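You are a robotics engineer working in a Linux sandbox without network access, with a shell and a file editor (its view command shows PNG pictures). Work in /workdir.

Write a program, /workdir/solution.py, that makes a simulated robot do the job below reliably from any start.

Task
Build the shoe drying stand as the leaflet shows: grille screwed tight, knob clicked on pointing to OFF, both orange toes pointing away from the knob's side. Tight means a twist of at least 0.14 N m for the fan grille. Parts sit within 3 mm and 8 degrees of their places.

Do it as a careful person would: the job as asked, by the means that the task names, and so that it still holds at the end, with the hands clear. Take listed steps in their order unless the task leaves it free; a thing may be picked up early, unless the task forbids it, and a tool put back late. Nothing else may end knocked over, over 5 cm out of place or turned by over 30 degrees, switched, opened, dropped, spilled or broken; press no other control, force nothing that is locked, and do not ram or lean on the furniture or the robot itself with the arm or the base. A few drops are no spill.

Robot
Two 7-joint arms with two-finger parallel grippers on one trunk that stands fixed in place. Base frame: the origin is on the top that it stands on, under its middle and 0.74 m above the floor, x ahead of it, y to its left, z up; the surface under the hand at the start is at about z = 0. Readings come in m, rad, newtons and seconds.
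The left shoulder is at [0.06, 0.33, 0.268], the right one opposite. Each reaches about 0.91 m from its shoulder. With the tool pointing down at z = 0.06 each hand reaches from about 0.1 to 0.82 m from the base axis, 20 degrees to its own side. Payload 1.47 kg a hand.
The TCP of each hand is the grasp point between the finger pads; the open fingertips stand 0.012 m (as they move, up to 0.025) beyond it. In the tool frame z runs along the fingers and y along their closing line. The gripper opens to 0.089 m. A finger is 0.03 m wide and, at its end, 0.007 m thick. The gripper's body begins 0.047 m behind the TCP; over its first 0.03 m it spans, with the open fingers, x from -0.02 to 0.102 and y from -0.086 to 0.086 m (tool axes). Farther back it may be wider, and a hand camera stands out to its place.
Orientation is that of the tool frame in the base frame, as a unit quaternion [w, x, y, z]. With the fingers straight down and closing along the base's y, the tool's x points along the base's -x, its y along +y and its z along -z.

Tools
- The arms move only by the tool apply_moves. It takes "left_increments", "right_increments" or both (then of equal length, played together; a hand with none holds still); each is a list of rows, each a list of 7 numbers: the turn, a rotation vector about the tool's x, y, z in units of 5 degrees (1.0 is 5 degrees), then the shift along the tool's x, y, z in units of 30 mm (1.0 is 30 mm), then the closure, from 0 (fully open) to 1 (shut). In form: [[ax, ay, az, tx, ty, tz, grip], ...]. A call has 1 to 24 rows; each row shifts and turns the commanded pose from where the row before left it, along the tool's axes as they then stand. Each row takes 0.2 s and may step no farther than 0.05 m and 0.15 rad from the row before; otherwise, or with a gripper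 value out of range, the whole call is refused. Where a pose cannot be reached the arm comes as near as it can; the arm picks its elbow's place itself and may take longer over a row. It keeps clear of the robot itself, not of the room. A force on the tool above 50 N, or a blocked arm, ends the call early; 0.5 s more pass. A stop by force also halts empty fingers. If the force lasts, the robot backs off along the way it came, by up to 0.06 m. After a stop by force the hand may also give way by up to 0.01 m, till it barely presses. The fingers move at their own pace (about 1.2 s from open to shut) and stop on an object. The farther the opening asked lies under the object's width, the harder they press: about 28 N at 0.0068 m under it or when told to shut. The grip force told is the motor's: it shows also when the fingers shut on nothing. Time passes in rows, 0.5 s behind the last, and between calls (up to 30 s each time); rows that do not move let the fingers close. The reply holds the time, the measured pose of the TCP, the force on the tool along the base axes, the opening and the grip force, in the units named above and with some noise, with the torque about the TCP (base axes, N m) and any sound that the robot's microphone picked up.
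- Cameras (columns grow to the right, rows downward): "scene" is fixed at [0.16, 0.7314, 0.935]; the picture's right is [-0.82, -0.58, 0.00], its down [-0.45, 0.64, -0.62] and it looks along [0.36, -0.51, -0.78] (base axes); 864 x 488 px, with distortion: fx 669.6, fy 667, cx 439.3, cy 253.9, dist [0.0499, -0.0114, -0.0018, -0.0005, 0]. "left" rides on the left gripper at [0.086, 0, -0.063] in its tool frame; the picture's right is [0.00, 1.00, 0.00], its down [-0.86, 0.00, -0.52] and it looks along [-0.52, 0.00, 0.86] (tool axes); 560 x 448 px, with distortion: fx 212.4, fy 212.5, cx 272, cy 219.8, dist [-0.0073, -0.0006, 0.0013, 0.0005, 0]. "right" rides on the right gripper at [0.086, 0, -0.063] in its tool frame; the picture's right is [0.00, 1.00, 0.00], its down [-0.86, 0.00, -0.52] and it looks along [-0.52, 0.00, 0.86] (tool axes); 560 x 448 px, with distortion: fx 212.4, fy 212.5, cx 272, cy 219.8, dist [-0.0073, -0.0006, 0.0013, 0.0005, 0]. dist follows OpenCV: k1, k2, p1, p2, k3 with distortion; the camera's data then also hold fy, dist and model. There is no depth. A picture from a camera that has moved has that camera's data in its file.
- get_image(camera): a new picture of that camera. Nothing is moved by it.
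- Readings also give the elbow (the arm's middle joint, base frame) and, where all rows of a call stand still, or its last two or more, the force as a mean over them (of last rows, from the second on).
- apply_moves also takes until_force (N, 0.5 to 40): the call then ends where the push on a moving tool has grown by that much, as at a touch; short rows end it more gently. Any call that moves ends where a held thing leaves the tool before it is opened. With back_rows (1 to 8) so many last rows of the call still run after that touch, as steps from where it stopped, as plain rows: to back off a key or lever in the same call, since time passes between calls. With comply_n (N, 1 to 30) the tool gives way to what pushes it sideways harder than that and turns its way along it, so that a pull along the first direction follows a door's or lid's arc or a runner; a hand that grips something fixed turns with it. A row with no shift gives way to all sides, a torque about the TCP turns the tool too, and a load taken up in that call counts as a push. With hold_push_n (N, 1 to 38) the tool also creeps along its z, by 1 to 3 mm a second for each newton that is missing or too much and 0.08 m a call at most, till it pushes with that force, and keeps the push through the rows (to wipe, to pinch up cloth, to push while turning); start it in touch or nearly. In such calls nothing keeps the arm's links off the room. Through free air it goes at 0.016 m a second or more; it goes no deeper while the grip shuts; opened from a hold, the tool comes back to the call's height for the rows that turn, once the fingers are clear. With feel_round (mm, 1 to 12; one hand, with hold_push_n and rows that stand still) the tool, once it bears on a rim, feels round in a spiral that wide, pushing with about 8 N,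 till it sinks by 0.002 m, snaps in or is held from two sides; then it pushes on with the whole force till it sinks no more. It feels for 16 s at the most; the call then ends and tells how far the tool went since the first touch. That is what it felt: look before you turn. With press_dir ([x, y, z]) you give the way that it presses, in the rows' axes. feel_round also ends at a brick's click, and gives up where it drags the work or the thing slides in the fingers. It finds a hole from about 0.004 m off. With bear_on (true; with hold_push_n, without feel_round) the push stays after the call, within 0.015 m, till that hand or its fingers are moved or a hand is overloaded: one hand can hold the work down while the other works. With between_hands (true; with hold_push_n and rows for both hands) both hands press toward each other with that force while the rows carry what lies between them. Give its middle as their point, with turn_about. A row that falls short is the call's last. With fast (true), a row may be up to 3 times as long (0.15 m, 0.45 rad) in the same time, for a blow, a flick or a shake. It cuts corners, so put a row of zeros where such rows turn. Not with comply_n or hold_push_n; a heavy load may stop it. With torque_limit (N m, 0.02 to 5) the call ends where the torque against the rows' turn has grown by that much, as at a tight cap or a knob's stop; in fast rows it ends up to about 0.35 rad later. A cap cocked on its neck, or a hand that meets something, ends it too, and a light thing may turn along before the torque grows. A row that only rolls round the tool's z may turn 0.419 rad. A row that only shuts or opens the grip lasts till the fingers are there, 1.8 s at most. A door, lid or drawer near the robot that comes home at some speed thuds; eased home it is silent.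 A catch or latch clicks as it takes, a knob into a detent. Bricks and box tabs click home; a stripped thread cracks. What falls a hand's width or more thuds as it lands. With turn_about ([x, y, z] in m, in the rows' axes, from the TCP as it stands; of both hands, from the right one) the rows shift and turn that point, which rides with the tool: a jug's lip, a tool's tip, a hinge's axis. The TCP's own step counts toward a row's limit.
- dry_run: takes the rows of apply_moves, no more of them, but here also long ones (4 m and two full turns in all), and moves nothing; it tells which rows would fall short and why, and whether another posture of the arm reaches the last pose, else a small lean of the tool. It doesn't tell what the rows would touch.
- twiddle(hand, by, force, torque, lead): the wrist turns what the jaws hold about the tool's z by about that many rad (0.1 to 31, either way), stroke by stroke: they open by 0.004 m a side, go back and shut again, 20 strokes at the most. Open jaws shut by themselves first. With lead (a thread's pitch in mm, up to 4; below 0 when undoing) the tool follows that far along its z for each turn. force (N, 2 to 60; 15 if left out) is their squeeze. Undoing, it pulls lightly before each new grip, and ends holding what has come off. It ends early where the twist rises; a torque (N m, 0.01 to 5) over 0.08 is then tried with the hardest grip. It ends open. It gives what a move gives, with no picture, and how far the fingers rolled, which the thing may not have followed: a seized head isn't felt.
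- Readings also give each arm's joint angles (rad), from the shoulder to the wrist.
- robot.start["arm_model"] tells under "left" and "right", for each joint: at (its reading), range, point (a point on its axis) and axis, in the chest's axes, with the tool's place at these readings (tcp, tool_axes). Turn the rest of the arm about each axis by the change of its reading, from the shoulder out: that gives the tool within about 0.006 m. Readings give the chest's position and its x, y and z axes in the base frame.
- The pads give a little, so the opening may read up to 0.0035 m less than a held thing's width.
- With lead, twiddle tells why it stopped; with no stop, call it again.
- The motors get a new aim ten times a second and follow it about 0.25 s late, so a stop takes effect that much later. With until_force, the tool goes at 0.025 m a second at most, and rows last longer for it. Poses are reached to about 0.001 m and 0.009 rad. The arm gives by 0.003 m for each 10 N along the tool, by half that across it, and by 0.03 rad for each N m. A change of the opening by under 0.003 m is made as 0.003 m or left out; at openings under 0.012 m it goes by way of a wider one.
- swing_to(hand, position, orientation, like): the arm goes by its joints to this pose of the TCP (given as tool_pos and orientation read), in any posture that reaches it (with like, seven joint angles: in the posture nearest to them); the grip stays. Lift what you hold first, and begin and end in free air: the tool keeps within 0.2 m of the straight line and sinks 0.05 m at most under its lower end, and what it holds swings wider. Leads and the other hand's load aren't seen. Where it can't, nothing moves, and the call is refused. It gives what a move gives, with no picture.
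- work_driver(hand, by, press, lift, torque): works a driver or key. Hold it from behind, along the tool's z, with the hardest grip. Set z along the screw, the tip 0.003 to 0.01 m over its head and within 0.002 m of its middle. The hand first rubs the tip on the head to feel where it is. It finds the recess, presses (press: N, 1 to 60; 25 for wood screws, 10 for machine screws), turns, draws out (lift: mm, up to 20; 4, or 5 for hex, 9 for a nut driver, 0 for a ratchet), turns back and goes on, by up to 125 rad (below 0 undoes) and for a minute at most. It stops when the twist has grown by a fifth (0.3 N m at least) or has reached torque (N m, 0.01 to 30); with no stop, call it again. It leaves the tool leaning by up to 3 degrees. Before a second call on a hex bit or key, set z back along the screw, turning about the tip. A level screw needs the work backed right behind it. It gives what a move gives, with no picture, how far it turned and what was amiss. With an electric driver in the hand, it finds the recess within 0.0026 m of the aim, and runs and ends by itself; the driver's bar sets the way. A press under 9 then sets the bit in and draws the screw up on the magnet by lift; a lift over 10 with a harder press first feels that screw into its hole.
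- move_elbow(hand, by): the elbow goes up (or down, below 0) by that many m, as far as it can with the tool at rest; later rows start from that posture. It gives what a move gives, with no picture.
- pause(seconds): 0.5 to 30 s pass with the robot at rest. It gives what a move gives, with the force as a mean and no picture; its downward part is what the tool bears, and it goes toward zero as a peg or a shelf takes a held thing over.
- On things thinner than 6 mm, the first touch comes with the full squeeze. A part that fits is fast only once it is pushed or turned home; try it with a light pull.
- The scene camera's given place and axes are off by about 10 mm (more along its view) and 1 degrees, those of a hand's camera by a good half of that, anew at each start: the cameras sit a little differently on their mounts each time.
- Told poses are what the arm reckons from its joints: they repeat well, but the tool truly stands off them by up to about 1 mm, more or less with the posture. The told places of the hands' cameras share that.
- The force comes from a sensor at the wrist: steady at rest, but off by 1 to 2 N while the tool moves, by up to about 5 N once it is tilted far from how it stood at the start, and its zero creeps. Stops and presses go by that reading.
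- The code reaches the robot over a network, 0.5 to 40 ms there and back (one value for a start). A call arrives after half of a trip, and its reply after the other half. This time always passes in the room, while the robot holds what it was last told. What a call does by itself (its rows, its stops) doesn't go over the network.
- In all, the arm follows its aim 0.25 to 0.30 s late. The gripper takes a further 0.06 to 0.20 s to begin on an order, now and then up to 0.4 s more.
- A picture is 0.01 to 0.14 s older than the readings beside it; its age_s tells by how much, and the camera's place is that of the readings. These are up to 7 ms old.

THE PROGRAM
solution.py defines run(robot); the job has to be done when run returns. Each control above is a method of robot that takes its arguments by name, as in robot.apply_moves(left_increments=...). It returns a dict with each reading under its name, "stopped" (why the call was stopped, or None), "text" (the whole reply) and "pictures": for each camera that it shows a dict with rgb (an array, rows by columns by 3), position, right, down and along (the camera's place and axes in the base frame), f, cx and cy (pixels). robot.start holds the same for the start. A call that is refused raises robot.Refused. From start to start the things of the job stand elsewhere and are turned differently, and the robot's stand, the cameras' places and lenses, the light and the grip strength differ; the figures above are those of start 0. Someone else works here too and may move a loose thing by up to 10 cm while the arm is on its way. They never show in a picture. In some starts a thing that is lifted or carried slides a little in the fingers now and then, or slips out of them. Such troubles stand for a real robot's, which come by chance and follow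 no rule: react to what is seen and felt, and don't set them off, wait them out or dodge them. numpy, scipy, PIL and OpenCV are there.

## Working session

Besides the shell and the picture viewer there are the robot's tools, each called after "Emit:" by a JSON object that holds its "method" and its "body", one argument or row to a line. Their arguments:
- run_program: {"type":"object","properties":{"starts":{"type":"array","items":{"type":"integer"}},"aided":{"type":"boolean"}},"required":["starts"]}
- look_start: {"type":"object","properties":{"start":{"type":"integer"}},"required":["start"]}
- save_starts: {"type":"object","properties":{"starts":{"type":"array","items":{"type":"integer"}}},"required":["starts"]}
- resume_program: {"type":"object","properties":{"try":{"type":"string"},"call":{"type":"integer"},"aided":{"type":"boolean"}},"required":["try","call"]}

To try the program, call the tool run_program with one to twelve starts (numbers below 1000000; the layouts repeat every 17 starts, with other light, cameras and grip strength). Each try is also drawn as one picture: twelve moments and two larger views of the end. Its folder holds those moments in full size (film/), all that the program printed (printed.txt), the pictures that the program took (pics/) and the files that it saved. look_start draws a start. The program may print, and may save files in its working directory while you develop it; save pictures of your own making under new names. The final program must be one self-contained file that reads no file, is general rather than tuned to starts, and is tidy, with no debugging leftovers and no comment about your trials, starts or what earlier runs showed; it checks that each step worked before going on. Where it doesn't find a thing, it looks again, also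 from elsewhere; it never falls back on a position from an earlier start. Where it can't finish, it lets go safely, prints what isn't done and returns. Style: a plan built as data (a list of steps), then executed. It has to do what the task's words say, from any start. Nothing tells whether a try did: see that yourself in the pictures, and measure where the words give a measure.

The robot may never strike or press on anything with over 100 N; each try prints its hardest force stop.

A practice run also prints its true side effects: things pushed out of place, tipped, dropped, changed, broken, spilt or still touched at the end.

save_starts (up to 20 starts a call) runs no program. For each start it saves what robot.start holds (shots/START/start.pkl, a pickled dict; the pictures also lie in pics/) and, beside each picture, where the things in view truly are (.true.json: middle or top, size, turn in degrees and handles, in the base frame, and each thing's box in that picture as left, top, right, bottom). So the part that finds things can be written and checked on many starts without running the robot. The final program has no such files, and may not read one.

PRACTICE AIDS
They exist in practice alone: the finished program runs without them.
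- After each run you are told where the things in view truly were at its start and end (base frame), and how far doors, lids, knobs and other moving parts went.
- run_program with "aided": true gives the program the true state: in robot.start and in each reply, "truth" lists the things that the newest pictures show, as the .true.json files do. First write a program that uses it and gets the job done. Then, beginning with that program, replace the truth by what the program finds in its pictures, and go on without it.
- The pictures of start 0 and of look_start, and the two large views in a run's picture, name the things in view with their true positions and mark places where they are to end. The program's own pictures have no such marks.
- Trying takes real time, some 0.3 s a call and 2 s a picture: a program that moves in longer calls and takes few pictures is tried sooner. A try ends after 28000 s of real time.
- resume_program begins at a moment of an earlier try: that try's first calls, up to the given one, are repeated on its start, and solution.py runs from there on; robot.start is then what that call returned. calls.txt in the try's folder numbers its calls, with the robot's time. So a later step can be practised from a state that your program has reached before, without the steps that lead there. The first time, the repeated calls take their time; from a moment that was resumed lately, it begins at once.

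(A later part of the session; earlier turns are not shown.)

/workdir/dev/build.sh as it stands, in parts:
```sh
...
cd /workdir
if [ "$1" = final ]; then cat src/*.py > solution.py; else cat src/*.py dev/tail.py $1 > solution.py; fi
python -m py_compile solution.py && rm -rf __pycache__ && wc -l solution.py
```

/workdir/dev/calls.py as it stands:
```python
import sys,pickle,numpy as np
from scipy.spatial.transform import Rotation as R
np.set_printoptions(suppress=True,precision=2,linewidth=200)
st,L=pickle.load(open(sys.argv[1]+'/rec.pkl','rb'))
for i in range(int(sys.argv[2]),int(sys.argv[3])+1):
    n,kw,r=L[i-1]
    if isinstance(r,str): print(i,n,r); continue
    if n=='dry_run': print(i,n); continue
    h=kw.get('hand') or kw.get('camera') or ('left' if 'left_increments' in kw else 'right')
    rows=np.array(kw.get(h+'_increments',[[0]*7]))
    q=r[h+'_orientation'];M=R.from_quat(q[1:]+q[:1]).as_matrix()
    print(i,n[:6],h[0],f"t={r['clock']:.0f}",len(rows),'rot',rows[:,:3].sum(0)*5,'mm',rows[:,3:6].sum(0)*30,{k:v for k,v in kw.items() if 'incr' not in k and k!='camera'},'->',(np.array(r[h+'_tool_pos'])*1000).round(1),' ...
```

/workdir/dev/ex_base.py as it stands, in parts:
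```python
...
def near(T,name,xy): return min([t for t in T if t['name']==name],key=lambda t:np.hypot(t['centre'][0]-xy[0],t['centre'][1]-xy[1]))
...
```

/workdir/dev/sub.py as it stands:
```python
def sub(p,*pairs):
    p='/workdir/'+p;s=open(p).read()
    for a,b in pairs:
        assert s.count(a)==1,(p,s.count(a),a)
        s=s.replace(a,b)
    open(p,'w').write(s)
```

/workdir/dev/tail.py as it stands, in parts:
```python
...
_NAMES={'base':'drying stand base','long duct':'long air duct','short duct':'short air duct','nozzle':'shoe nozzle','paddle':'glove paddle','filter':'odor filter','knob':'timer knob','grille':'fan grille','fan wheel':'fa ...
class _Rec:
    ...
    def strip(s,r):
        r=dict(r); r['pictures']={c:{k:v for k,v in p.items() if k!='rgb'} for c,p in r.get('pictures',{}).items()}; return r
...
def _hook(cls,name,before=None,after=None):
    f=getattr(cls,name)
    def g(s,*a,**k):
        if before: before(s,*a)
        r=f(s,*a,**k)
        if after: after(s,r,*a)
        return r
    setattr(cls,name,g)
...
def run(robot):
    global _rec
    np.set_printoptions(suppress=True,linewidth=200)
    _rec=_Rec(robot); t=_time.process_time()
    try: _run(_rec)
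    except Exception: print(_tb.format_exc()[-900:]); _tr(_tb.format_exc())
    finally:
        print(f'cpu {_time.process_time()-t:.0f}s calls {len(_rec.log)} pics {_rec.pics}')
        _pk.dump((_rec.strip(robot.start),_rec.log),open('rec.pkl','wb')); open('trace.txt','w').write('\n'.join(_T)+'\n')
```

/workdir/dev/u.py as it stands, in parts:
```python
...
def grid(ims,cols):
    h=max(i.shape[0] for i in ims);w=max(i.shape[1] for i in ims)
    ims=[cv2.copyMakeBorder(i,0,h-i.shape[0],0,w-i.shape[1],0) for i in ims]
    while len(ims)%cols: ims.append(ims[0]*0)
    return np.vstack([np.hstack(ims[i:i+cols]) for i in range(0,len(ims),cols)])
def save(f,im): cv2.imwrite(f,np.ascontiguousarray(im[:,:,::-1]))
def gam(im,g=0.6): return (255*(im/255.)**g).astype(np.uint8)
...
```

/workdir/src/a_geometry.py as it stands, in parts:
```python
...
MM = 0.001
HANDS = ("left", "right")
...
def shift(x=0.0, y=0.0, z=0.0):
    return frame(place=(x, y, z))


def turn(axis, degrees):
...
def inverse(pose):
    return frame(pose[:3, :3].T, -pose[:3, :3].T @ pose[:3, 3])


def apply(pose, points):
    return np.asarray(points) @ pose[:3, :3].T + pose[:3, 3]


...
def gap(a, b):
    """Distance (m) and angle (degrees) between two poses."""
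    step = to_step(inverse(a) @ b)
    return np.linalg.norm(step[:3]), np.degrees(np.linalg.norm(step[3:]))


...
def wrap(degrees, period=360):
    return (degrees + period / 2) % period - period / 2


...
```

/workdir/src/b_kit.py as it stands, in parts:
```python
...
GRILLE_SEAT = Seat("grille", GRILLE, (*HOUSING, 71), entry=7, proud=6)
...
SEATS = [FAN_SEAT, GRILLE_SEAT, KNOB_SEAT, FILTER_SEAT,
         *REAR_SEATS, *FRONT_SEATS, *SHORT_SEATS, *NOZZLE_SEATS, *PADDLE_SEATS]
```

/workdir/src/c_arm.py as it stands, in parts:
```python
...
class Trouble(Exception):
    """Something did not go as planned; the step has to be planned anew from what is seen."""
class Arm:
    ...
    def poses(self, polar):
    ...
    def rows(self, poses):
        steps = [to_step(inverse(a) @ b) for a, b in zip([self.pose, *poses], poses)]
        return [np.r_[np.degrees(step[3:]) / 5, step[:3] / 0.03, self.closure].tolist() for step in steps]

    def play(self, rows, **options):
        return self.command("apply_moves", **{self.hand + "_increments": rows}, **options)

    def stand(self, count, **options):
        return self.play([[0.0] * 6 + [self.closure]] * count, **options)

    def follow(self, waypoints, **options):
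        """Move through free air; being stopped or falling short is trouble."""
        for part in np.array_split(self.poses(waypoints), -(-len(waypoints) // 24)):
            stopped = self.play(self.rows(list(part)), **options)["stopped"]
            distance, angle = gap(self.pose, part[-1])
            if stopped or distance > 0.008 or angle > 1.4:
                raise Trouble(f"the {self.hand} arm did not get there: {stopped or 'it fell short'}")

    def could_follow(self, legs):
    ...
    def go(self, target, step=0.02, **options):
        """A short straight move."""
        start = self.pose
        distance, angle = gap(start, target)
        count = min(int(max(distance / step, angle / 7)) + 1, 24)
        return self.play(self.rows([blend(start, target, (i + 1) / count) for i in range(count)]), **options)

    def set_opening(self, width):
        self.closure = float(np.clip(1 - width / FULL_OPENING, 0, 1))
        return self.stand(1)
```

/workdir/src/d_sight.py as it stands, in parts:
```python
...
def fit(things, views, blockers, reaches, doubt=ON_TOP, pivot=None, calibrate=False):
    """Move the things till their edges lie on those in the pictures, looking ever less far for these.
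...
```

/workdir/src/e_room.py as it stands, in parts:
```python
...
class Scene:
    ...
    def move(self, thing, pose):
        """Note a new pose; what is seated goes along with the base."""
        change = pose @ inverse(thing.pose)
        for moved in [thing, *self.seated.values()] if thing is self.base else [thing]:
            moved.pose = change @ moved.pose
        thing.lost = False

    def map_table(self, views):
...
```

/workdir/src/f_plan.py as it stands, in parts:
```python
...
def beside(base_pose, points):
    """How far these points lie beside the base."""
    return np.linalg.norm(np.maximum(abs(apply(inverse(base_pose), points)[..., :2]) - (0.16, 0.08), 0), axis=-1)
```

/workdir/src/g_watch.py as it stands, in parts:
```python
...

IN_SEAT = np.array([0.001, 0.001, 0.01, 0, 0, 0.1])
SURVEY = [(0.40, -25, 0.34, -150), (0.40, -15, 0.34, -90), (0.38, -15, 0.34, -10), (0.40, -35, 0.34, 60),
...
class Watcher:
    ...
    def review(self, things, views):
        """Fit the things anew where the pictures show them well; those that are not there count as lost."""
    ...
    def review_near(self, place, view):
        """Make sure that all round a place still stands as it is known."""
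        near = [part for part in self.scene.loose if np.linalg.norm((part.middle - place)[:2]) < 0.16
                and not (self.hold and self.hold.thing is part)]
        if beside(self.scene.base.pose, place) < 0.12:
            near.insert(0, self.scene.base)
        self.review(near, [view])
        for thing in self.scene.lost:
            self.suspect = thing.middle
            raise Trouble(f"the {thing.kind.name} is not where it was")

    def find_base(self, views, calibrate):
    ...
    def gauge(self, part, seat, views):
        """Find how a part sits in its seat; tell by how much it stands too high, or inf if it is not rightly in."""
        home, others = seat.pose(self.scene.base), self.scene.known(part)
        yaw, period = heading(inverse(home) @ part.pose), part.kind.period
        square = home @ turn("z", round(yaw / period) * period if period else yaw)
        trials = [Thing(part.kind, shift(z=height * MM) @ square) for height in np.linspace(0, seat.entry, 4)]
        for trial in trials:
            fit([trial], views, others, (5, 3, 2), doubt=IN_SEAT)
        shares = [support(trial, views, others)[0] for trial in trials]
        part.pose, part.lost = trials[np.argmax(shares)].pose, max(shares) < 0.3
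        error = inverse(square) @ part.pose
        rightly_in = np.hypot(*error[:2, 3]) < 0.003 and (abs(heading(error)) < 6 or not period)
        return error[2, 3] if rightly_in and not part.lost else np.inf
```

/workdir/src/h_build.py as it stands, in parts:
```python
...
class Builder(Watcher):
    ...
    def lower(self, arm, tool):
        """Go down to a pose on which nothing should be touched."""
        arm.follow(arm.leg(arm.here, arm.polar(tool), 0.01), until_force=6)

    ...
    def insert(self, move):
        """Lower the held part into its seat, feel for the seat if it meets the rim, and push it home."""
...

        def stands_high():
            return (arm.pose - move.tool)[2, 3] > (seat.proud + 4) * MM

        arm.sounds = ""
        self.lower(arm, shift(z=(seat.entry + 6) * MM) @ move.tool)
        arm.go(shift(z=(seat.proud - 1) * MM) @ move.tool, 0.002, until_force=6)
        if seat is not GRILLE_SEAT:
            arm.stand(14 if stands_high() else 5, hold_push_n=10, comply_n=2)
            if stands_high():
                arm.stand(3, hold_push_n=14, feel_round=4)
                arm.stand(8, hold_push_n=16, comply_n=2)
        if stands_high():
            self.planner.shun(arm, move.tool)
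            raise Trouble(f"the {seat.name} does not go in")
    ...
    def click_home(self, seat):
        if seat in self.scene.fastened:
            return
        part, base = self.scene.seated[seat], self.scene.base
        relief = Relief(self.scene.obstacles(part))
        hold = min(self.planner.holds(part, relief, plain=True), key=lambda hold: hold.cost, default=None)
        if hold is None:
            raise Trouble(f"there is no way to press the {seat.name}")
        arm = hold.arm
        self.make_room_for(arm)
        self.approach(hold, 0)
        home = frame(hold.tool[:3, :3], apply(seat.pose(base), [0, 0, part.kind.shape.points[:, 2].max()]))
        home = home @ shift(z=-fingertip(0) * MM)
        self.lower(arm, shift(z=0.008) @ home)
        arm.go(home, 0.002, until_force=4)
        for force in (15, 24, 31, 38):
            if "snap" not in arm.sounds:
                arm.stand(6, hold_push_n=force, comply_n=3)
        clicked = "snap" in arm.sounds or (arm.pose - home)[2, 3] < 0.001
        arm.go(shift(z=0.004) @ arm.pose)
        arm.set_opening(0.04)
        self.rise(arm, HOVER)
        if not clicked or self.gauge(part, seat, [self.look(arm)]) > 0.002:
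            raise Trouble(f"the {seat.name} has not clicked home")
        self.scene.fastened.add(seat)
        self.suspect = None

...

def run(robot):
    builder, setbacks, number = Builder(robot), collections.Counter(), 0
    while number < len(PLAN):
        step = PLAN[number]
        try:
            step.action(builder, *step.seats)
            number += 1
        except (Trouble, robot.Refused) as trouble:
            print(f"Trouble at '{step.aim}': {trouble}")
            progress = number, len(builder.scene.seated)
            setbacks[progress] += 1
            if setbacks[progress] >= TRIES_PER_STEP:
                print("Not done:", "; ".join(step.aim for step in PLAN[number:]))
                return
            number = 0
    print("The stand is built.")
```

```bash
cd /workdir && ls runs/014_start0/pics | grep png | sed -n 28,56p | tr '\n' ' '; cat dev/mont.py; cat dev/u.py
```

```text
113_left.png 119_left.png 123_left.png 128_left.png 143_right.png 145_right.png 147_right.png 149_right.png 159_left.png 162_left.png 167_left.png 181_right.png 183_right.png 185_right.png 188_right.png 194_right.png 197_right.png 203_right.png 209_right.png 214_right.png 225_right.png 227_right.png 229_right.png 232_right.png 236_right.png 242_right.png 251_left.png 254_left.png 259_left.png import sys,cv2,numpy as np
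# usage: mont.py out cols scale files...
out,cols,sc=sys.argv[1],int(sys.argv[2]),float(sys.argv[3]);fs=sys.argv[4:]
ims=[]
for f in fs:
    im=cv2.imread(f);im=cv2.resize(im,None,fx=sc,fy=sc,interpolation=cv2.INTER_CUBIC if sc>1 else cv2.INTER_AREA)
    cv2.putText(im,f.split('/')[-1][:-4],(5,18),0,0.6,(0,0,255),2);ims.append(im)
h=max(i.shape[0] for i in ims);w=max(i.shape[1] for i in ims)
ims=[cv2.copyMakeBorder(i,0,h-i.shape[0],0,w-i.shape[1],0) for i in ims]
while len(ims)%cols: ims.append(ims[0]*0)
cv2.imwrite(out,np.vstack([np.hstack(ims[i:i+cols]) for i in range(0,len(ims),cols)]))
import numpy as np,cv2,pickle,json,glob
def grid(ims,cols):
    h=max(i.shape[0] for i in ims);w=max(i.shape[1] for i in ims)
    ims=[cv2.copyMakeBorder(i,0,h-i.shape[0],0,w-i.shape[1],0) for i in ims]
    while len(ims)%cols: ims.append(ims[0]*0)
    return np.vstack([np.hstack(ims[i:i+cols]) for i in range(0,len(ims),cols)])
def save(f,im): cv2.imwrite(f,np.ascontiguousarray(im[:,:,::-1]))
def gam(im,g=0.6): return (255*(im/255.)**g).astype(np.uint8)
from scipy.spatial.transform import Rotation as Rot
def loadpic(f):
    d=json.load(open(f[:-4]+'.json'));d['rgb']=cv2.imread(f)[:,:,::-1].copy();return d
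def SE(R=np.eye(3),p=(0,0,0)):
    T=np.eye(4);T[:3,:3]=R;T[:3,3]=p;return T
def tw(x): return SE(Rot.from_rotvec(x[3:6]).as_matrix(),x[:3])
def camT(p): return SE(Rot.from_matrix(np.array([p['right'],p['down'],p['along']]).T).as_matrix(),p['position'])
def KK(p): return np.array([[p['f'],0,p['cx']],[0,p['fy'],p['cy']],[0,0,1.]]),np.array(p['dist'],float)
def proj(p,T,X):
    Xc=(X-T[:3,3])@T[:3,:3];K,d=KK(p)
    return cv2.projectPoints(Xc.reshape(-1,3),np.zeros(3),np.zeros(3),K,d)[0].reshape(X.shape[:-1]+(2,))
def rect(p,T,F,xr,yr,res):
    x,y=np.meshgrid(np.arange(xr[0],xr[1]+res/2,res),np.arange(yr[1],yr[0]-res/2,-res))
    X=np.stack([x,y,0*x],-1)@F[:3,:3].T+F[:3,3]
    uv=proj(p,T,X).astype(np.float32)
    return cv2.remap(p['rgb'],uv[...,0],uv[...,1],cv2.INTER_CUBIC)
```

```bash
cd /workdir && sed -i "s/if n=='dry_run': print(i,n); continue/if n in('dry_run','get_image'): print(i,n); continue/" dev/calls.py && python dev/calls.py runs/014_start0 107 115; python dev/calls.py runs/014_start0 143 148;  python dev/calls.py runs/014_start0 173 191; python dev/calls.py runs/014_start0 86 94 e; python dev/calls.py runs/014_start0 55 59;python dev/calls.py runs/014_start0 287 290; python dev/calls.py runs/014_start0 308 312; python - <<'E'
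import pickle
st,L=pickle.load(open('/workdir/runs/014_start0/rec.pkl','rb'))
for i in (229,230,231,232): print(L[i-1][2]['text'],'\n')
E
```

```text
107 apply_ l t=201 2 rot [ 0.08 -0.16  0.5 ] mm [-1.82  0.56 19.19] {'until_force': 6} -> [448.6 -19.2 101.5] z [0.2 0.3] yaw 176.8 F [-0.1, 0.1, -0.2] w 0.0281 elb  
108 apply_ l t=203 9 rot [-0.14  0.08  0.04] mm [ 0.24  0.4  17.7 ] {'until_force': 6} -> [448.4 -19.3  95.7] z [0.2 0.3] yaw 176.7 F [-0.4, 0.2, 0.7] w 0.0281 elb  stopped in row 6 (left hand): 
109 apply_ l t=206 14 rot [0. 0. 0.] mm [0. 0. 0.] {'hold_push_n': 10, 'comply_n': 2} -> [449.8 -20.3  95.1] z [0.5 0.1] yaw 176.8 F [-1.2, 0.9, 10.6] w 0.0281 elb  
110 apply_ l t=211 3 rot [0. 0. 0.] mm [0. 0. 0.] {'hold_push_n': 14, 'feel_round': 4} -> [450.9 -17.8  83.9] z [ 0.4 -0.6] yaw 176.9 F [-0.5, 0.2, 1.2] w 0.0281 elb  stopped in row 3 (left hand): 
111 apply_ l t=213 8 rot [0. 0. 0.] mm [0. 0. 0.] {'hold_push_n': 16, 'comply_n': 2} -> [451.  -17.7  83.6] z [ 0.8 -0.9] yaw 176.9 F [-2.8, 1.0, 16.7] w 0.0281 elb  
112 apply_ l t=214 1 rot [0. 0. 0.] mm [0. 0. 0.] {} -> [451.  -17.6  83.8] z [ 0.8 -0.8] yaw 176.9 F [-0.2, 0.2, -0.1] w 0.0399 elb  
113 apply_ l t=215 2 rot [ 0. -0. -0.] mm [  0.53   0.5  -36.75] {} -> [448.6 -16.4 111.3] z [ 0.6 -0.6] yaw 176.9 F [0.1, 0.1, -0.3] w 0.0399 elb  
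114 apply_ l t=217 7 rot [ 0. -0.  0.] mm [   2.55    2.42 -248.68] {} -> [449.4 -15.8 360.1] z [ 0.4 -0.6] yaw 176.8 F [-0.1, -0.2, -0.2] w 0.0399 elb  
115 apply_ l t=223 20 rot [   1.1     0.05 -106.82] mm [ 269.23 -746.87   -2.34] {} -> [187.1 602.7 359.5] z [-0.3 -0.2] yaw -76.4 F [-0.4, 0.0, -0.2] w 0.0399 elb  
143 apply_ l t=270 14 rot [0. 0. 0.] mm [0. 0. 0.] {'hold_push_n': 10, 'comply_n': 2} -> [452.5 -19.2  94.8] z [-0.2  0.6] yaw 121.0 F [-0.1, 0.8, 10.1] w 0.0281 elb  
144 apply_ l t=274 3 rot [0. 0. 0.] mm [0. 0. 0.] {'hold_push_n': 14, 'feel_round': 4} -> [450.2 -17.8  83. ] z [0.7 0. ] yaw 120.9 F [-0.5, 0.2, 1.7] w 0.0281 elb  stopped in row 3 (left hand): 
145 apply_ l t=276 8 rot [0. 0. 0.] mm [0. 0. 0.] {'hold_push_n': 16, 'comply_n': 2} -> [450.1 -18.   82.7] z [ 1.  -0.3] yaw 121.0 F [-0.9, 1.5, 15.6] w 0.0281 elb  
146 apply_ l t=277 1 rot [0. 0. 0.] mm [0. 0. 0.] {} -> [450.3 -17.8  82.9] z [ 1.  -0.3] yaw 121.0 F [-0.2, 0.0, -0.1] w 0.0399 elb  
147 apply_ l t=278 2 rot [-0. -0. -0.] mm [  0.51  -0.46 -37.07] {} -> [449.4 -15.3 110.7] z [0.7 0.1] yaw 121.0 F [-0.2, -0.2, -0.2] w 0.0399 elb  
148 apply_ l t=280 7 rot [-0. -0.  0.] mm [   1.19   -2.96 -249.28] {} -> [449.4 -16.3 360.5] z [ 0.8 -0. ] yaw 121.0 F [-0.4, -0.4, 0.3] w 0.0399 elb  
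173 apply_ r t=320 2 rot [-0.11  0.04 -0.21] mm [-0.2   1.84 19.54] {'until_force': 6} -> [450.8 -18.8 101.7] z [-1.2  1.5] yaw -142.8 F [0.4, -0.2, -0.4] w 0.0277 elb  
174 apply_ r t=321 9 rot [0.11 0.11 0.  ] mm [ 0.6   0.67 17.08] {'until_force': 6} -> [451.7 -19.4  94.3] z [-1.2  1.5] yaw -142.8 F [0.4, -0.3, -0.5] w 0.0277 elb  stopped in row 7 (right hand):
175 apply_ r t=325 14 rot [0. 0. 0.] mm [0. 0. 0.] {'hold_push_n': 10, 'comply_n': 2} -> [451.1 -19.6  86.3] z [-0.7  2. ] yaw -142.9 F [0.0, -1.0, 10.5] w 0.0281 elb  
176 apply_ r t=326 1 rot [0. 0. 0.] mm [0. 0. 0.] {} -> [451.  -19.6  86.4] z [-0.8  1.9] yaw -142.8 F [0.4, -0.1, -0.3] w 0.0399 elb  
177 apply_ r t=327 2 rot [-0. -0. -0.] mm [  0.35  -1.26 -36.34] {} -> [449.2 -21.3 116.1] z [-1.3  1.4] yaw -142.9 F [0.3, -0.2, -0.7] w 0.0399 elb  
178 get_image
179 apply_ r t=328 1 rot [-0.  0.  0.] mm [ -0.1   -0.88 -26.71] {} -> [449.2 -21.6 142.8] z [-1.3  1.4] yaw -142.8 F [0.5, -0.2, -0.7] w 0.0399 elb  
180 apply_ r t=329 2 rot [-1.89  0.08 -7.8 ] mm [ 3.59 -0.29 -0.02] {} -> [452.4 -18.  142.5] z [-0.1  0.3] yaw -135.2 F [0.3, -0.3, -0.5] w 0.0399 elb  
181 apply_ r t=330 1 rot [-0.32 -0.13 -0.23] mm [-1.25  0.5  22.48] {} -> [451.5 -19.7 121.2] z [ 0.2 -0.2] yaw -134.7 F [0.3, -0.4, -0.3] w 0.0399 elb  
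182 apply_ r t=331 1 rot [0. 0. 0.] mm [0. 0. 0.] {} -> [451.3 -19.9 121. ] z [ 0.2 -0.2] yaw -134.7 F [0.3, -0.4, -0.3] w 0.0 elb  
183 get_image
184 apply_ r t=333 2 rot [ 0.26 -0.02  0.28] mm [ 0.49 -0.51 18.74] {'until_force': 6} -> [451.  -19.4 102. ] z [ 0.1 -0.2] yaw -135.2 F [0.3, -0.4, -0.4] w 0.0 elb  
185 apply_ r t=334 4 rot [ 0.21  0.09 -0.23] mm [0.36 0.1  7.74] {'until_force': 4} -> [451.9 -18.6  96.1] z [-0.2  0.2] yaw -134.6 F [-0.2, -0.8, 3.0] w 0.0 elb  
186 apply_ r t=336 6 rot [0. 0. 0.] mm [0. 0. 0.] {'hold_push_n': 15, 'comply_n': 3} -> [451.8 -18.5  95.9] z [0.1 0.3] yaw -134.6 F [-1.6, -2.1, 14.5] w 0.0 elb  
187 apply_ r t=338 6 rot [0. 0. 0.] mm [0. 0. 0.] {'hold_push_n': 24, 'comply_n': 3} -> [451.7 -18.7  94.7] z [0.  0.3] yaw -134.5 F [-2.0, -0.9, 21.8] w 0.0 elb  
188 apply_ r t=338 1 rot [0. 0. 0.] mm [ 0.01 -0.01 -4.  ] {} -> [451.3 -19.   94.8] z [0.2 0.1] yaw -134.5 F [0.7, 0.0, 15.0] w 0.0 elb  
189 apply_ r t=340 1 rot [0. 0. 0.] mm [0. 0. 0.] {} -> [450.8 -19.2  94.9] z [0.2 0.1] yaw -134.5 F [0.4, -0.4, -0.4] w 0.0399 elb  
190 apply_ r t=341 2 rot [ 0. -0. -0.] mm [  0.09   0.04 -25.  ] {} -> [447.7 -22.3 109.8] z [-0.4 -0.3] yaw -134.8 F [0.2, 0.0, -0.7] w 0.0399 elb  
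191 apply_ r t=343 3 rot [-0.  0.  0.] mm [ -0.74  -0.11 -90.2 ] {} -> [448.4 -22.2 200.1] z [-0.5 -0.5] yaw -135.0 F [0.1, -0.4, -0.7] w 0.0399 elb  
86 apply_ l t=132 1 rot [0. 0. 0.] mm [0. 0. 0.] {} -> [471.3  49.  104.6] z [0.3 0.2] yaw 150.1 F [-0.1, 3.2, 1.3] w 0.0597 elb [0.3  0.43 0.41] 
87 get_image
88 apply_ l t=134 8 rot [ 0  0 80] mm [0 0 0] {'hold_push_n': 6, 'comply_n': 3, 'torque_limit': 0.22} -> [472.4  49.6 104. ] z [ 0.1 -0.2] yaw 70.0 F [1.6, 1.5, 5.2] w 0.0597 elb [0.31 0.44 0.39] 
89 twiddl l t=183 1 rot [0 0 0] mm [0 0 0] {'hand': 'left', 'by': 15, 'force': 20, 'torque': 0.22, 'lead': 3} -> [471.6  49.2  97. ] z [ 0.6 -0.6] yaw 23.4 F [0.0, 0.0, 0.1] w 0.0737 elb [0.25 0.38 0.49] the twist at the wrist rose to
90 apply_ l t=184 1 rot [0. 0. 0.] mm [0. 0. 0.] {} -> [471.6  49.2  97. ] z [ 0.6 -0.6] yaw 23.4 F [-0.1, -0.2, 0.0] w 0.0737 elb [0.25 0.38 0.49] 
91 apply_ l t=185 3 rot [-0.  0.  0.] mm [ -0.24  -0.6  -45.  ] {} -> [471.2  49.6 142.2] z [ 0.6 -0.6] yaw 23.4 F [0.1, -0.1, -0.3] w 0.0737 elb [0.23 0.38 0.51] 
92 get_image
93 dry_run
94 dry_run
55 apply_ l t=98 3 rot [-0.11 -0.07 -0.05] mm [-1.68 -0.13 20.  ] {'until_force': 6} -> [470.6  48.2 128.6] z [-0.4 -0.4] yaw 164.5 F [-0.2, -0.1, -0.1] w 0.0133 elb  
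56 apply_ l t=101 16 rot [ 0.28  0.22 -0.05] mm [ 1.05 -1.21 30.09] {'until_force': 6} -> [472.9  49.3  99.2] z [-0.4 -0.3] yaw 164.6 F [-0.7, -0.2, 2.2] w 0.0133 elb  
57 apply_ l t=103 5 rot [0. 0. 0.] mm [0. 0. 0.] {'hold_push_n': 10, 'comply_n': 2} -> [473.2  49.1  99.1] z [-0.2 -0.3] yaw 164.6 F [-0.2, -0.8, 7.5] w 0.0133 elb  
58 apply_ l t=104 1 rot [0. 0. 0.] mm [0. 0. 0.] {} -> [473.1  49.2  99.1] z [-0.4 -0.3] yaw 164.6 F [0.0, 0.1, 0.0] w 0.0205 elb  
59 apply_ l t=105 2 rot [0. 0. 0.] mm [ -0.19   0.25 -36.7 ] {} -> [471.6  50.5 131.5] z [-0.3 -0.3] yaw 164.7 F [-0.1, -0.2, -0.1] w 0.0205 elb  
287 apply_ l t=487 15 rot [-0.36  1.4   0.42] mm [ 0.67 -0.05 28.38] {'until_force': 6} -> [477.7 121.1 117.5] z [-1.4  0.2] yaw 172.9 F [0.9, -0.3, -2.4] w 0.0122 elb  stopped in row 11 (left hand):
288 apply_ l t=490 14 rot [0. 0. 0.] mm [0. 0. 0.] {'hold_push_n': 10, 'comply_n': 2} -> [478.  120.5 107.8] z [-1.6  0.6] yaw 172.9 F [-1.3, -0.2, 7.3] w 0.0122 elb  
289 apply_ l t=492 1 rot [0. 0. 0.] mm [0. 0. 0.] {} -> [477.9 120.5 107.7] z [-1.6  0.4] yaw 172.9 F [-0.7, 0.1, -0.2] w 0.0239 elb  
290 apply_ l t=493 3 rot [-0.  0. -0.] mm [ -1.24  -0.19 -43.81] {} -> [477.1 121.4 147.2] z [-1.8  0.9] yaw 172.9 F [-0.4, 0.2, -0.6] w 0.0239 elb  
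308 apply_ l t=514 14 rot [0. 0. 0.] mm [0. 0. 0.] {'hold_push_n': 10, 'comply_n': 2} -> [479.4 181.4 151.4] z [-4.6  1.3] yaw 173.3 F [-1.2, 1.2, 10.2] w 0.0338 elb  
309 apply_ l t=529 3 rot [0. 0. 0.] mm [0. 0. 0.] {'hold_push_n': 14, 'feel_round': 4} -> [482.5 178.6 134.8] z [-2.8  1.1] yaw 173.4 F [-0.5, 0.1, 0.7] w 0.0338 elb  stopped in row 3 (left hand): 
310 apply_ l t=531 8 rot [0. 0. 0.] mm [0. 0. 0.] {'hold_push_n': 16, 'comply_n': 2} -> [482.2 179.2 134.5] z [-2.6  0.4] yaw 173.3 F [-1.0, 1.1, 13.7] w 0.0338 elb  
311 apply_ l t=533 1 rot [0. 0. 0.] mm [0. 0. 0.] {} -> [482.2 179.3 134.5] z [-2.5  0.5] yaw 173.4 F [-0.2, 0.1, -0.1] w 0.046 elb  
312 apply_ l t=534 4 rot [-0.  0. -0.] mm [ -2.79  -0.22 -63.03] {} -> [478.9 179.5 190.5] z [-3.3  0.9] yaw 173.2 F [-0.6, 0.1, -0.1] w 0.046 elb  
clock: 404.1
left_tool_pos: [0.4772, 0.1211, 0.1044]
left_orientation: [0.002, 0.998, -0.064, 0.002]
left_ft_force: [-0.7, 0.0, 0.3]
left_mean force: [-1.11, 0.56, 8.36]
left_torque: [-0.03, -0.02, -0.02]
left_opening: 0.0122
left_grip_force: 28.2
left_joint angles: [-0.672, 0.408, 1.18, 2.206, -0.517, 0.834, 0.712]
left_elbow: [0.1959, 0.3758, 0.5291]
right_tool_pos: [0.1899, -0.6028, 0.3591]
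right_orientation: [-0.002, 0.873, -0.487, 0.0]
right_ft_force: [0.3, -0.3, -0.2]
right_mean force: [0.26, -0.24, -0.3]
right_torque: [0.05, 0.04, 0.01]
right_opening: 0.0399
right_grip_force: 0.0
right_joint angles: [-0.506, -0.665, -0.414, 2.185, -0.246, 1.578, 0.176]
right_elbow: [-0.0751, -0.279, 0.5279]
left joints allow a turn about the tool's z of: [4.189, -2.618]
the left tool went since the first touch: [0.0, 0.0004, -0.0072]
chest position: [-0.0, 0.0, 0.268]
chest axes: [[1.0, 0.0, 0.0], [0.0, 1.0, 0.0], [0.0, 0.0, 1.0]]
stopped in row 3 (left hand): it sank and bears again, or is held from two sides; the commanded pose is now the measured one 

clock: 406.3
left_tool_pos: [0.4773, 0.1211, 0.1043]
left_orientation: [0.003, 0.998, -0.064, 0.001]
left_ft_force: [-0.6, -0.8, 16.1]
left_mean force: [-2.69, 0.89, 14.35]
left_torque: [0.13, 0.35, 0.01]
left_opening: 0.0122
left_grip_force: 27.9
left_joint angles: [-0.668, 0.41, 1.175, 2.204, -0.513, 0.838, 0.707]
left_elbow: [0.1959, 0.3758, 0.5291]
right_tool_pos: [0.1898, -0.6029, 0.3591]
right_orientation: [-0.002, 0.873, -0.487, 0.0]
right_ft_force: [0.3, -0.3, -0.3]
right_mean force: [0.29, -0.26, -0.26]
right_torque: [0.04, 0.05, 0.01]
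right_opening: 0.0399
right_grip_force: 0.0
right_joint angles: [-0.506, -0.665, -0.414, 2.185, -0.246, 1.578, 0.176]
right_elbow: [-0.0751, -0.279, 0.5279]
left joints allow a turn about the tool's z of: [4.189, -2.618]
chest position: [-0.0001, 0.0, 0.268]
chest axes: [[1.0, 0.0, 0.0003], [0.0, 1.0, 0.0001], [-0.0003, -0.0001, 1.0]] 

clock: 407.8
left_tool_pos: [0.4772, 0.1212, 0.1043]
left_orientation: [0.003, 0.998, -0.063, 0.001]
left_ft_force: [-0.6, -0.1, 0.0]
left_mean force: [-0.62, -0.06, -0.05]
left_torque: [0.01, -0.09, 0.0]
left_opening: 0.0239
left_grip_force: 0.0
left_joint angles: [-0.668, 0.408, 1.175, 2.204, -0.51, 0.836, 0.705]
left_elbow: [0.1959, 0.3758, 0.5291]
right_tool_pos: [0.1899, -0.6029, 0.3591]
right_orientation: [-0.002, 0.873, -0.487, 0.0]
right_ft_force: [0.3, -0.3, -0.3]
right_mean force: [0.29, -0.25, -0.25]
right_torque: [0.04, 0.05, 0.01]
right_opening: 0.0399
right_grip_force: 0.1
right_joint angles: [-0.506, -0.665, -0.414, 2.185, -0.246, 1.578, 0.176]
right_elbow: [-0.0751, -0.279, 0.5279]
left joints allow a turn about the tool's z of: [4.189, -2.618]
chest position: [-0.0, 0.0, 0.268]
chest axes: [[1.0, 0.0, 0.0], [0.0, 1.0, 0.0], [0.0, 0.0, 1.0]] 

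clock: 409.0
left_tool_pos: [0.4747, 0.1233, 0.1391]
left_orientation: [0.0, 0.998, -0.063, -0.002]
left_ft_force: [-0.5, 0.1, -0.4]
left_torque: [-0.01, -0.08, -0.01]
left_opening: 0.0239
left_grip_force: 0.0
left_joint angles: [-0.777, 0.323, 1.293, 2.185, -0.398, 0.908, 0.63]
left_elbow: [0.1719, 0.369, 0.5409]
right_tool_pos: [0.1899, -0.6029, 0.359]
right_orientation: [-0.002, 0.873, -0.487, 0.0]
right_ft_force: [0.2, -0.3, -0.2]
right_torque: [0.04, 0.04, 0.01]
right_opening: 0.0399
right_grip_force: 0.0
right_joint angles: [-0.506, -0.663, -0.414, 2.185, -0.246, 1.58, 0.176]
right_elbow: [-0.0751, -0.279, 0.5279]
left joints allow a turn about the tool's z of: [4.189, -2.618]
chest position: [-0.0, 0.0, 0.268]
chest axes: [[1.0, 0.0, 0.0], [0.0, 1.0, 0.0], [0.0, 0.0, 1.0]] 
```

```bash
cd /workdir && python - <<'E'
import sys;sys.path.insert(0,'dev')
import u,glob,cv2
fs=[f for f in sorted(glob.glob('runs/014_start0/pics/*.png')) if not f.split('/')[-1].startswith('000')]
print(len(fs))
ims=[]
for p in (26,27,28,34,43,44):
    im=cv2.imread(fs[p-1])[:,:,::-1]
    ims.append(cv2.resize(u.gam(im,0.8)[190:350,190:350],None,fx=3,fy=3,interpolation=cv2.INTER_CUBIC))
u.save('dev/o.png',u.grid(ims,3))
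E
```

```text
91
```

View /workdir/dev/o.png

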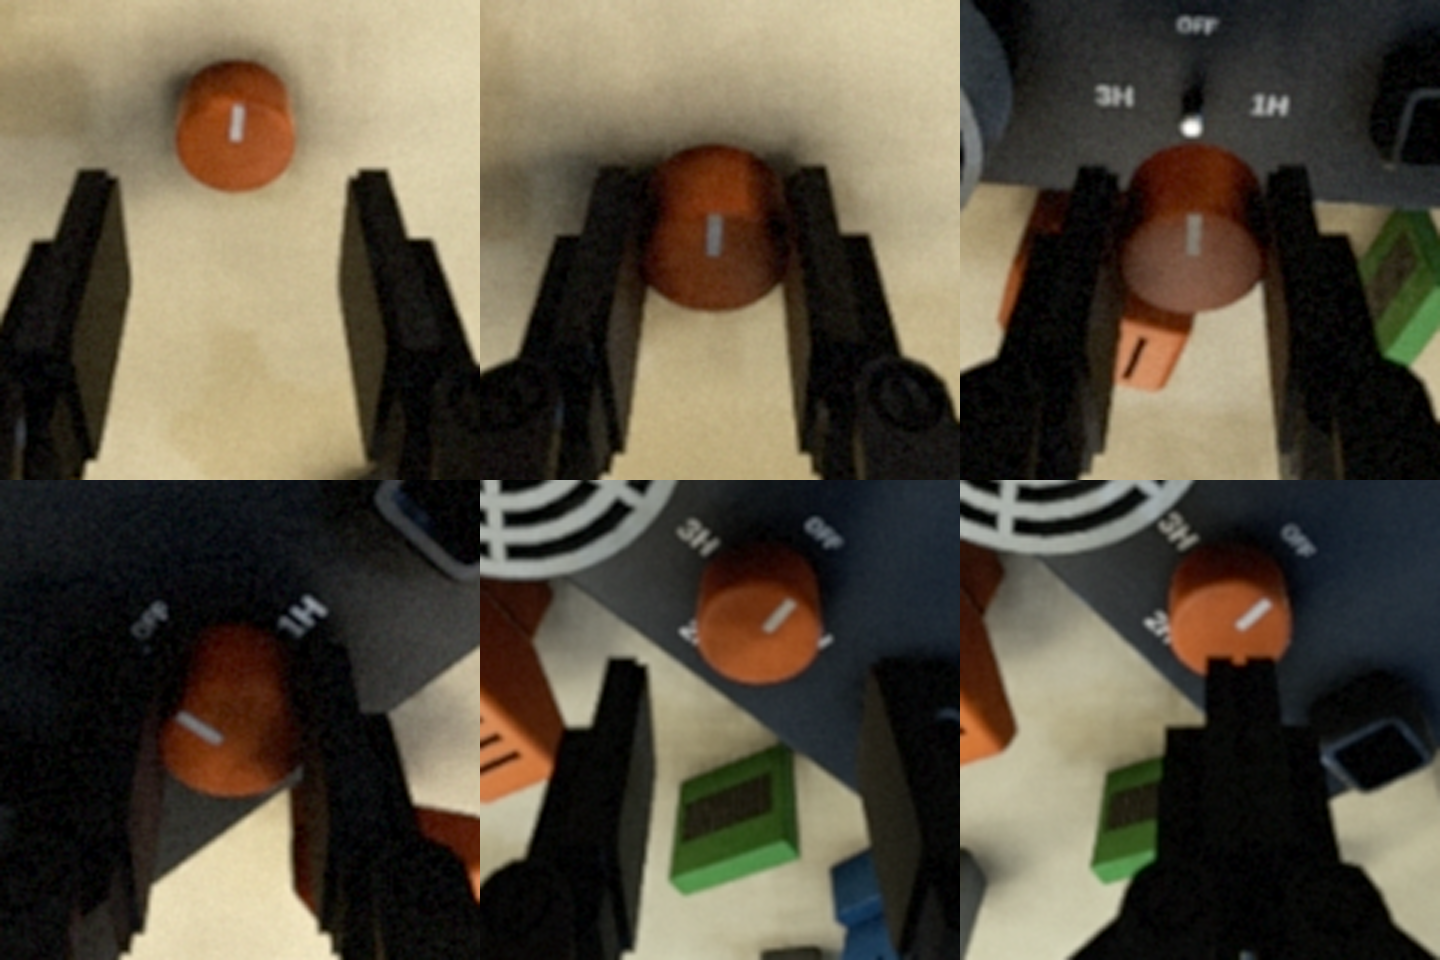

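```bash
cd /workdir && python - <<'E'
import sys;sys.path.insert(0,'dev')
from sub import sub
sub('src/e_room.py',("""        change = pose @ inverse(thing.pose)
        for moved in [thing, *self.seated.values()] if thing is self.base else [thing]:
            moved.pose = change @ moved.pose
        thing.lost = False
""","""        if thing is self.base:
            for part in self.seated.values():
                part.pose = pose @ inverse(thing.pose) @ part.pose
        thing.pose, thing.lost = pose, False
"""))
sub('src/c_arm.py',("""    def follow(self, waypoints, **options):
        \"\"\"Move through free air; being stopped or falling short is trouble.\"\"\"
        for part in np.array_split(self.poses(waypoints), -(-len(waypoints) // 24)):
            stopped = self.play(self.rows(list(part)), **options)["stopped"]
            distance, angle = gap(self.pose, part[-1])
            if stopped or distance > 0.008 or angle > 1.4:
                raise Trouble(f"the {self.hand} arm did not get there: {stopped or 'it fell short'}")
""","""    def push(self, force, count):
        \"\"\"Push along the fingers for so many rows, giving way sideways; then take the push off again.\"\"\"
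        self.stand(count, hold_push_n=force, comply_n=2)
        self.stand(5, hold_push_n=1, comply_n=2)

    def is_at(self, pose):
        distance, angle = gap(self.pose, pose)
        return distance < 0.006 and angle < 1.4

    def follow(self, waypoints, **options):
        \"\"\"Move through free air; being stopped or falling short is trouble.\"\"\"
        for part in np.array_split(self.poses(waypoints), -(-len(waypoints) // 24)):
            stopped = self.play(self.rows(list(part)), **options)["stopped"]
            if not stopped and not self.is_at(part[-1]) and gap(self.pose, part[-1])[0] < 0.02:
                stopped = self.go(part[-1], **options)["stopped"]
            if stopped or not self.is_at(part[-1]):
                raise Trouble(f"the {self.hand} arm did not get there: {stopped or 'it fell short'}")
"""))
sub('src/g_watch.py',("IN_SEAT = np.array([0.001, 0.001, 0.01, 0, 0, 0.1])","IN_SEAT = np.array([0.001, 0.001, 0.01, 0, 0, 0.4])"),
("""        if beside(self.scene.base.pose, place) < 0.12:
            near.insert(0, self.scene.base)
        self.review(near, [view])
        for thing in self.scene.lost:
            self.suspect = thing.middle
            raise Trouble(f"the {thing.kind.name} is not where it was")
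""","""        if beside(self.scene.base.pose, place) < 0.12 and not self.scene.base.lost:
            near.insert(0, self.scene.base)
        self.review(near, [view])
        for thing in near:
            if thing.lost:
                self.suspect = thing.middle
                raise Trouble(f"the {thing.kind.name} is not where it was")
"""),
("fit([trial], views, others, (5, 3, 2), doubt=IN_SEAT)","fit([trial], views, others, (6, 5, 4, 3, 3, 2), doubt=IN_SEAT)"))
sub('src/h_build.py',("""        def stands_high():
            return (arm.pose - move.tool)[2, 3] > (seat.proud + 4) * MM

        arm.sounds = ""
        self.lower(arm, shift(z=(seat.entry + 6) * MM) @ move.tool)
        arm.go(shift(z=(seat.proud - 1) * MM) @ move.tool, 0.002, until_force=6)
        if seat is not GRILLE_SEAT:
            arm.stand(14 if stands_high() else 5, hold_push_n=10, comply_n=2)
            if stands_high():
                arm.stand(3, hold_push_n=14, feel_round=4)
                arm.stand(8, hold_push_n=16, comply_n=2)
        if stands_high():
""","""        def excess():
            return (arm.pose - move.tool)[2, 3] / MM - seat.proud

        arm.sounds = ""
        self.lower(arm, shift(z=(seat.entry + 12) * MM) @ move.tool)
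        self.lower(arm, shift(z=(seat.entry + 4) * MM) @ move.tool)
        arm.go(shift(z=(seat.proud - 1) * MM) @ move.tool, 0.002, until_force=6)
        if seat is not GRILLE_SEAT:
            arm.push(12, 14 if excess() > 2 else 6)
            if excess() > 1.5:
                arm.stand(3, hold_push_n=16, feel_round=4)
        if excess() > 4:
"""),
("""        arm.go(shift(z=0.004) @ arm.pose)
        arm.set_opening(0.04)
""","""        arm.set_opening(0.04)
"""),
("arm.stand(6, hold_push_n=force, comply_n=3)","arm.push(force, 10)"))
sub('dev/tail.py',("""    finally:
        print(f'cpu""","""    finally:
        if 'truth' in robot.start: _check(robot)
        _el=[r[h+'_elbow'][2] for n,k,r in _rec.log if isinstance(r,dict) for h in HANDS if h+'_elbow' in r]
        print(f'elbow {min(_el):.2f} t={[r["clock"] for n,k,r in _rec.log if isinstance(r,dict) and "clock" in r][-1]:.0f}',end=' ')
        print(f'cpu"""),
("_pk.dump((_rec.strip(robot.start),_rec.log),open('rec.pkl','wb'));","_pk.dump((_rec.strip(robot.start),_rec.log),open('rec.pkl','wb')); _pk.dump({a.hand:(c.correction,c.table_colour) for a,c in _B[0].cameras.items()},open('cams.pkl','wb'));"),
("def run(robot):","""_B=[]
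_hook(Builder,'__init__',lambda s,r:_B.append(s))
def _check(robot):
    T=robot.get_image(camera='scene')['truth']; b=[t for t in T if t['name']==_NAMES['base']][0]
    B=shift(*b['centre'][:2])@turn('z',b['yaw']); out=[]; worst=0; wy=0
    for seat in SEATS:
        L=np.vstack(seat.kind.shape.solids); m=np.array(seat.place)*MM+(L.min(0)+L.max(0))/2
        c=[t for t in T if t['name']==_NAMES[seat.kind.name]]
        if not c: out.append(seat.name+' unseen'); continue
        t=min(c,key=lambda t:np.linalg.norm(apply(inverse(B),t['centre'])-m)); e=(apply(inverse(B),t['centre'])-m)*1000
        y=wrap(t['yaw']-b['yaw'],seat.kind.period) if seat.kind.period else 0
        worst=max(worst,np.linalg.norm(e)); wy=max(wy,abs(y),t.get('tilt') or 0)
        if np.linalg.norm(e)>2.2 or abs(y)>3 or (t.get('tilt') or 0)>2: out.append(f"{seat.name} {e.round(1)} yaw {y:.0f} tilt {t.get('tilt')}")
    print(f'CHECK worst {worst:.1f} mm {wy:.0f} deg',*out,sep='; ')
def run(robot):"""))
E
dev/build.sh
```

```text
1805 solution.py
```

Emit:
{"method": "run_program", "body": {
  "starts": [0],
  "aided": true
}}

```text
start 0: the program ran to its end; ended at 838 s after 489 calls; force stops 0; side effects: none; picture: runs/015_start0/film.png
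truly, at the start (base frame, m): drying stand base middle [0.504, 0.044, 0.039], turned -97.0 degrees; long air duct middle [0.301, 0.311, 0.048], turned 38.0 degrees; long air duct middle [0.218, -0.067, 0.048], turned 143.0 degrees; long air duct middle [0.503, 0.373, 0.048], turned -61.0 degrees; long air duct middle [0.246, -0.208, 0.048], turned 141.0 degrees; short air duct middle [0.447, 0.265, 0.036], turned 178.0 degrees; shoe nozzle middle [0.363, 0.02, 0.029], turned 158.0 degrees; glove paddle middle [0.584, 0.39, 0.04], turned -71.0 degrees; short air duct middle [0.448, -0.169, 0.036], turned -86.0 degrees; shoe nozzle middle [0.466, -0.321, 0.029], turned 21.0 degrees; glove paddle middle [0.334, -0.183, 0.04], turned -9.0 degrees; fan wheel middle [0.412, 0.41, 0.017], turned 48.0 degrees; odor filter middle [0.347, -0.09, 0.023], turned 68.0 degrees; fan grille middle [0.166, 0.112, 0.011], turned 49.0 degrees; timer knob middle [0.312, 0.119, 0.009], turned 160.0 degrees
truly, at the end (base frame, m): drying stand base middle [0.504, 0.044, 0.039], turned -97.0 degrees; long air duct middle [0.557, 0.1, 0.1], turned -7.0 degrees; long air duct middle [0.448, -0.08, 0.1], turned 83.0 degrees; long air duct middle [0.48, 0.178, 0.1], turned -97.0 degrees; long air duct middle [0.542, -0.023, 0.1], turned 83.0 degrees; short air duct middle [0.557, 0.1, 0.168], turned 174.0 degrees; shoe nozzle middle [0.571, 0.098, 0.216], turned -96.0 degrees; glove paddle middle [0.479, 0.178, 0.172], turned -97.0 degrees; short air duct middle [0.541, -0.023, 0.168], turned -7.0 degrees; shoe nozzle middle [0.555, -0.025, 0.216], turned -97.0 degrees; glove paddle middle [0.448, -0.08, 0.172], turned 83.0 degrees; fan wheel middle [0.472, 0.049, 0.069], turned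 -2.0 degrees; odor filter middle [0.476, 0.12, 0.075], turned 84.0 degrees; fan grille middle [0.472, 0.048, 0.082], turned 86.0 degrees; timer knob middle [0.451, -0.02, 0.061], turned -90.0 degrees
Trouble at 'put the nozzles on the short ducts, toes away from the knob's side': the nozzle does not go in
Trouble at 'put the nozzles on the short ducts, toes away from the knob's side': the nozzle does not go in
Trouble at 'put the nozzles on the short ducts, toes away from the knob's side': the nozzle does not go in
The stand is built.
CHECK worst 1.1 mm 7 deg; knob [ 0.2  0.8 -0. ] yaw 7 tilt 0
elbow 0.41 t=838 cpu 21s calls 488 pics 94
```

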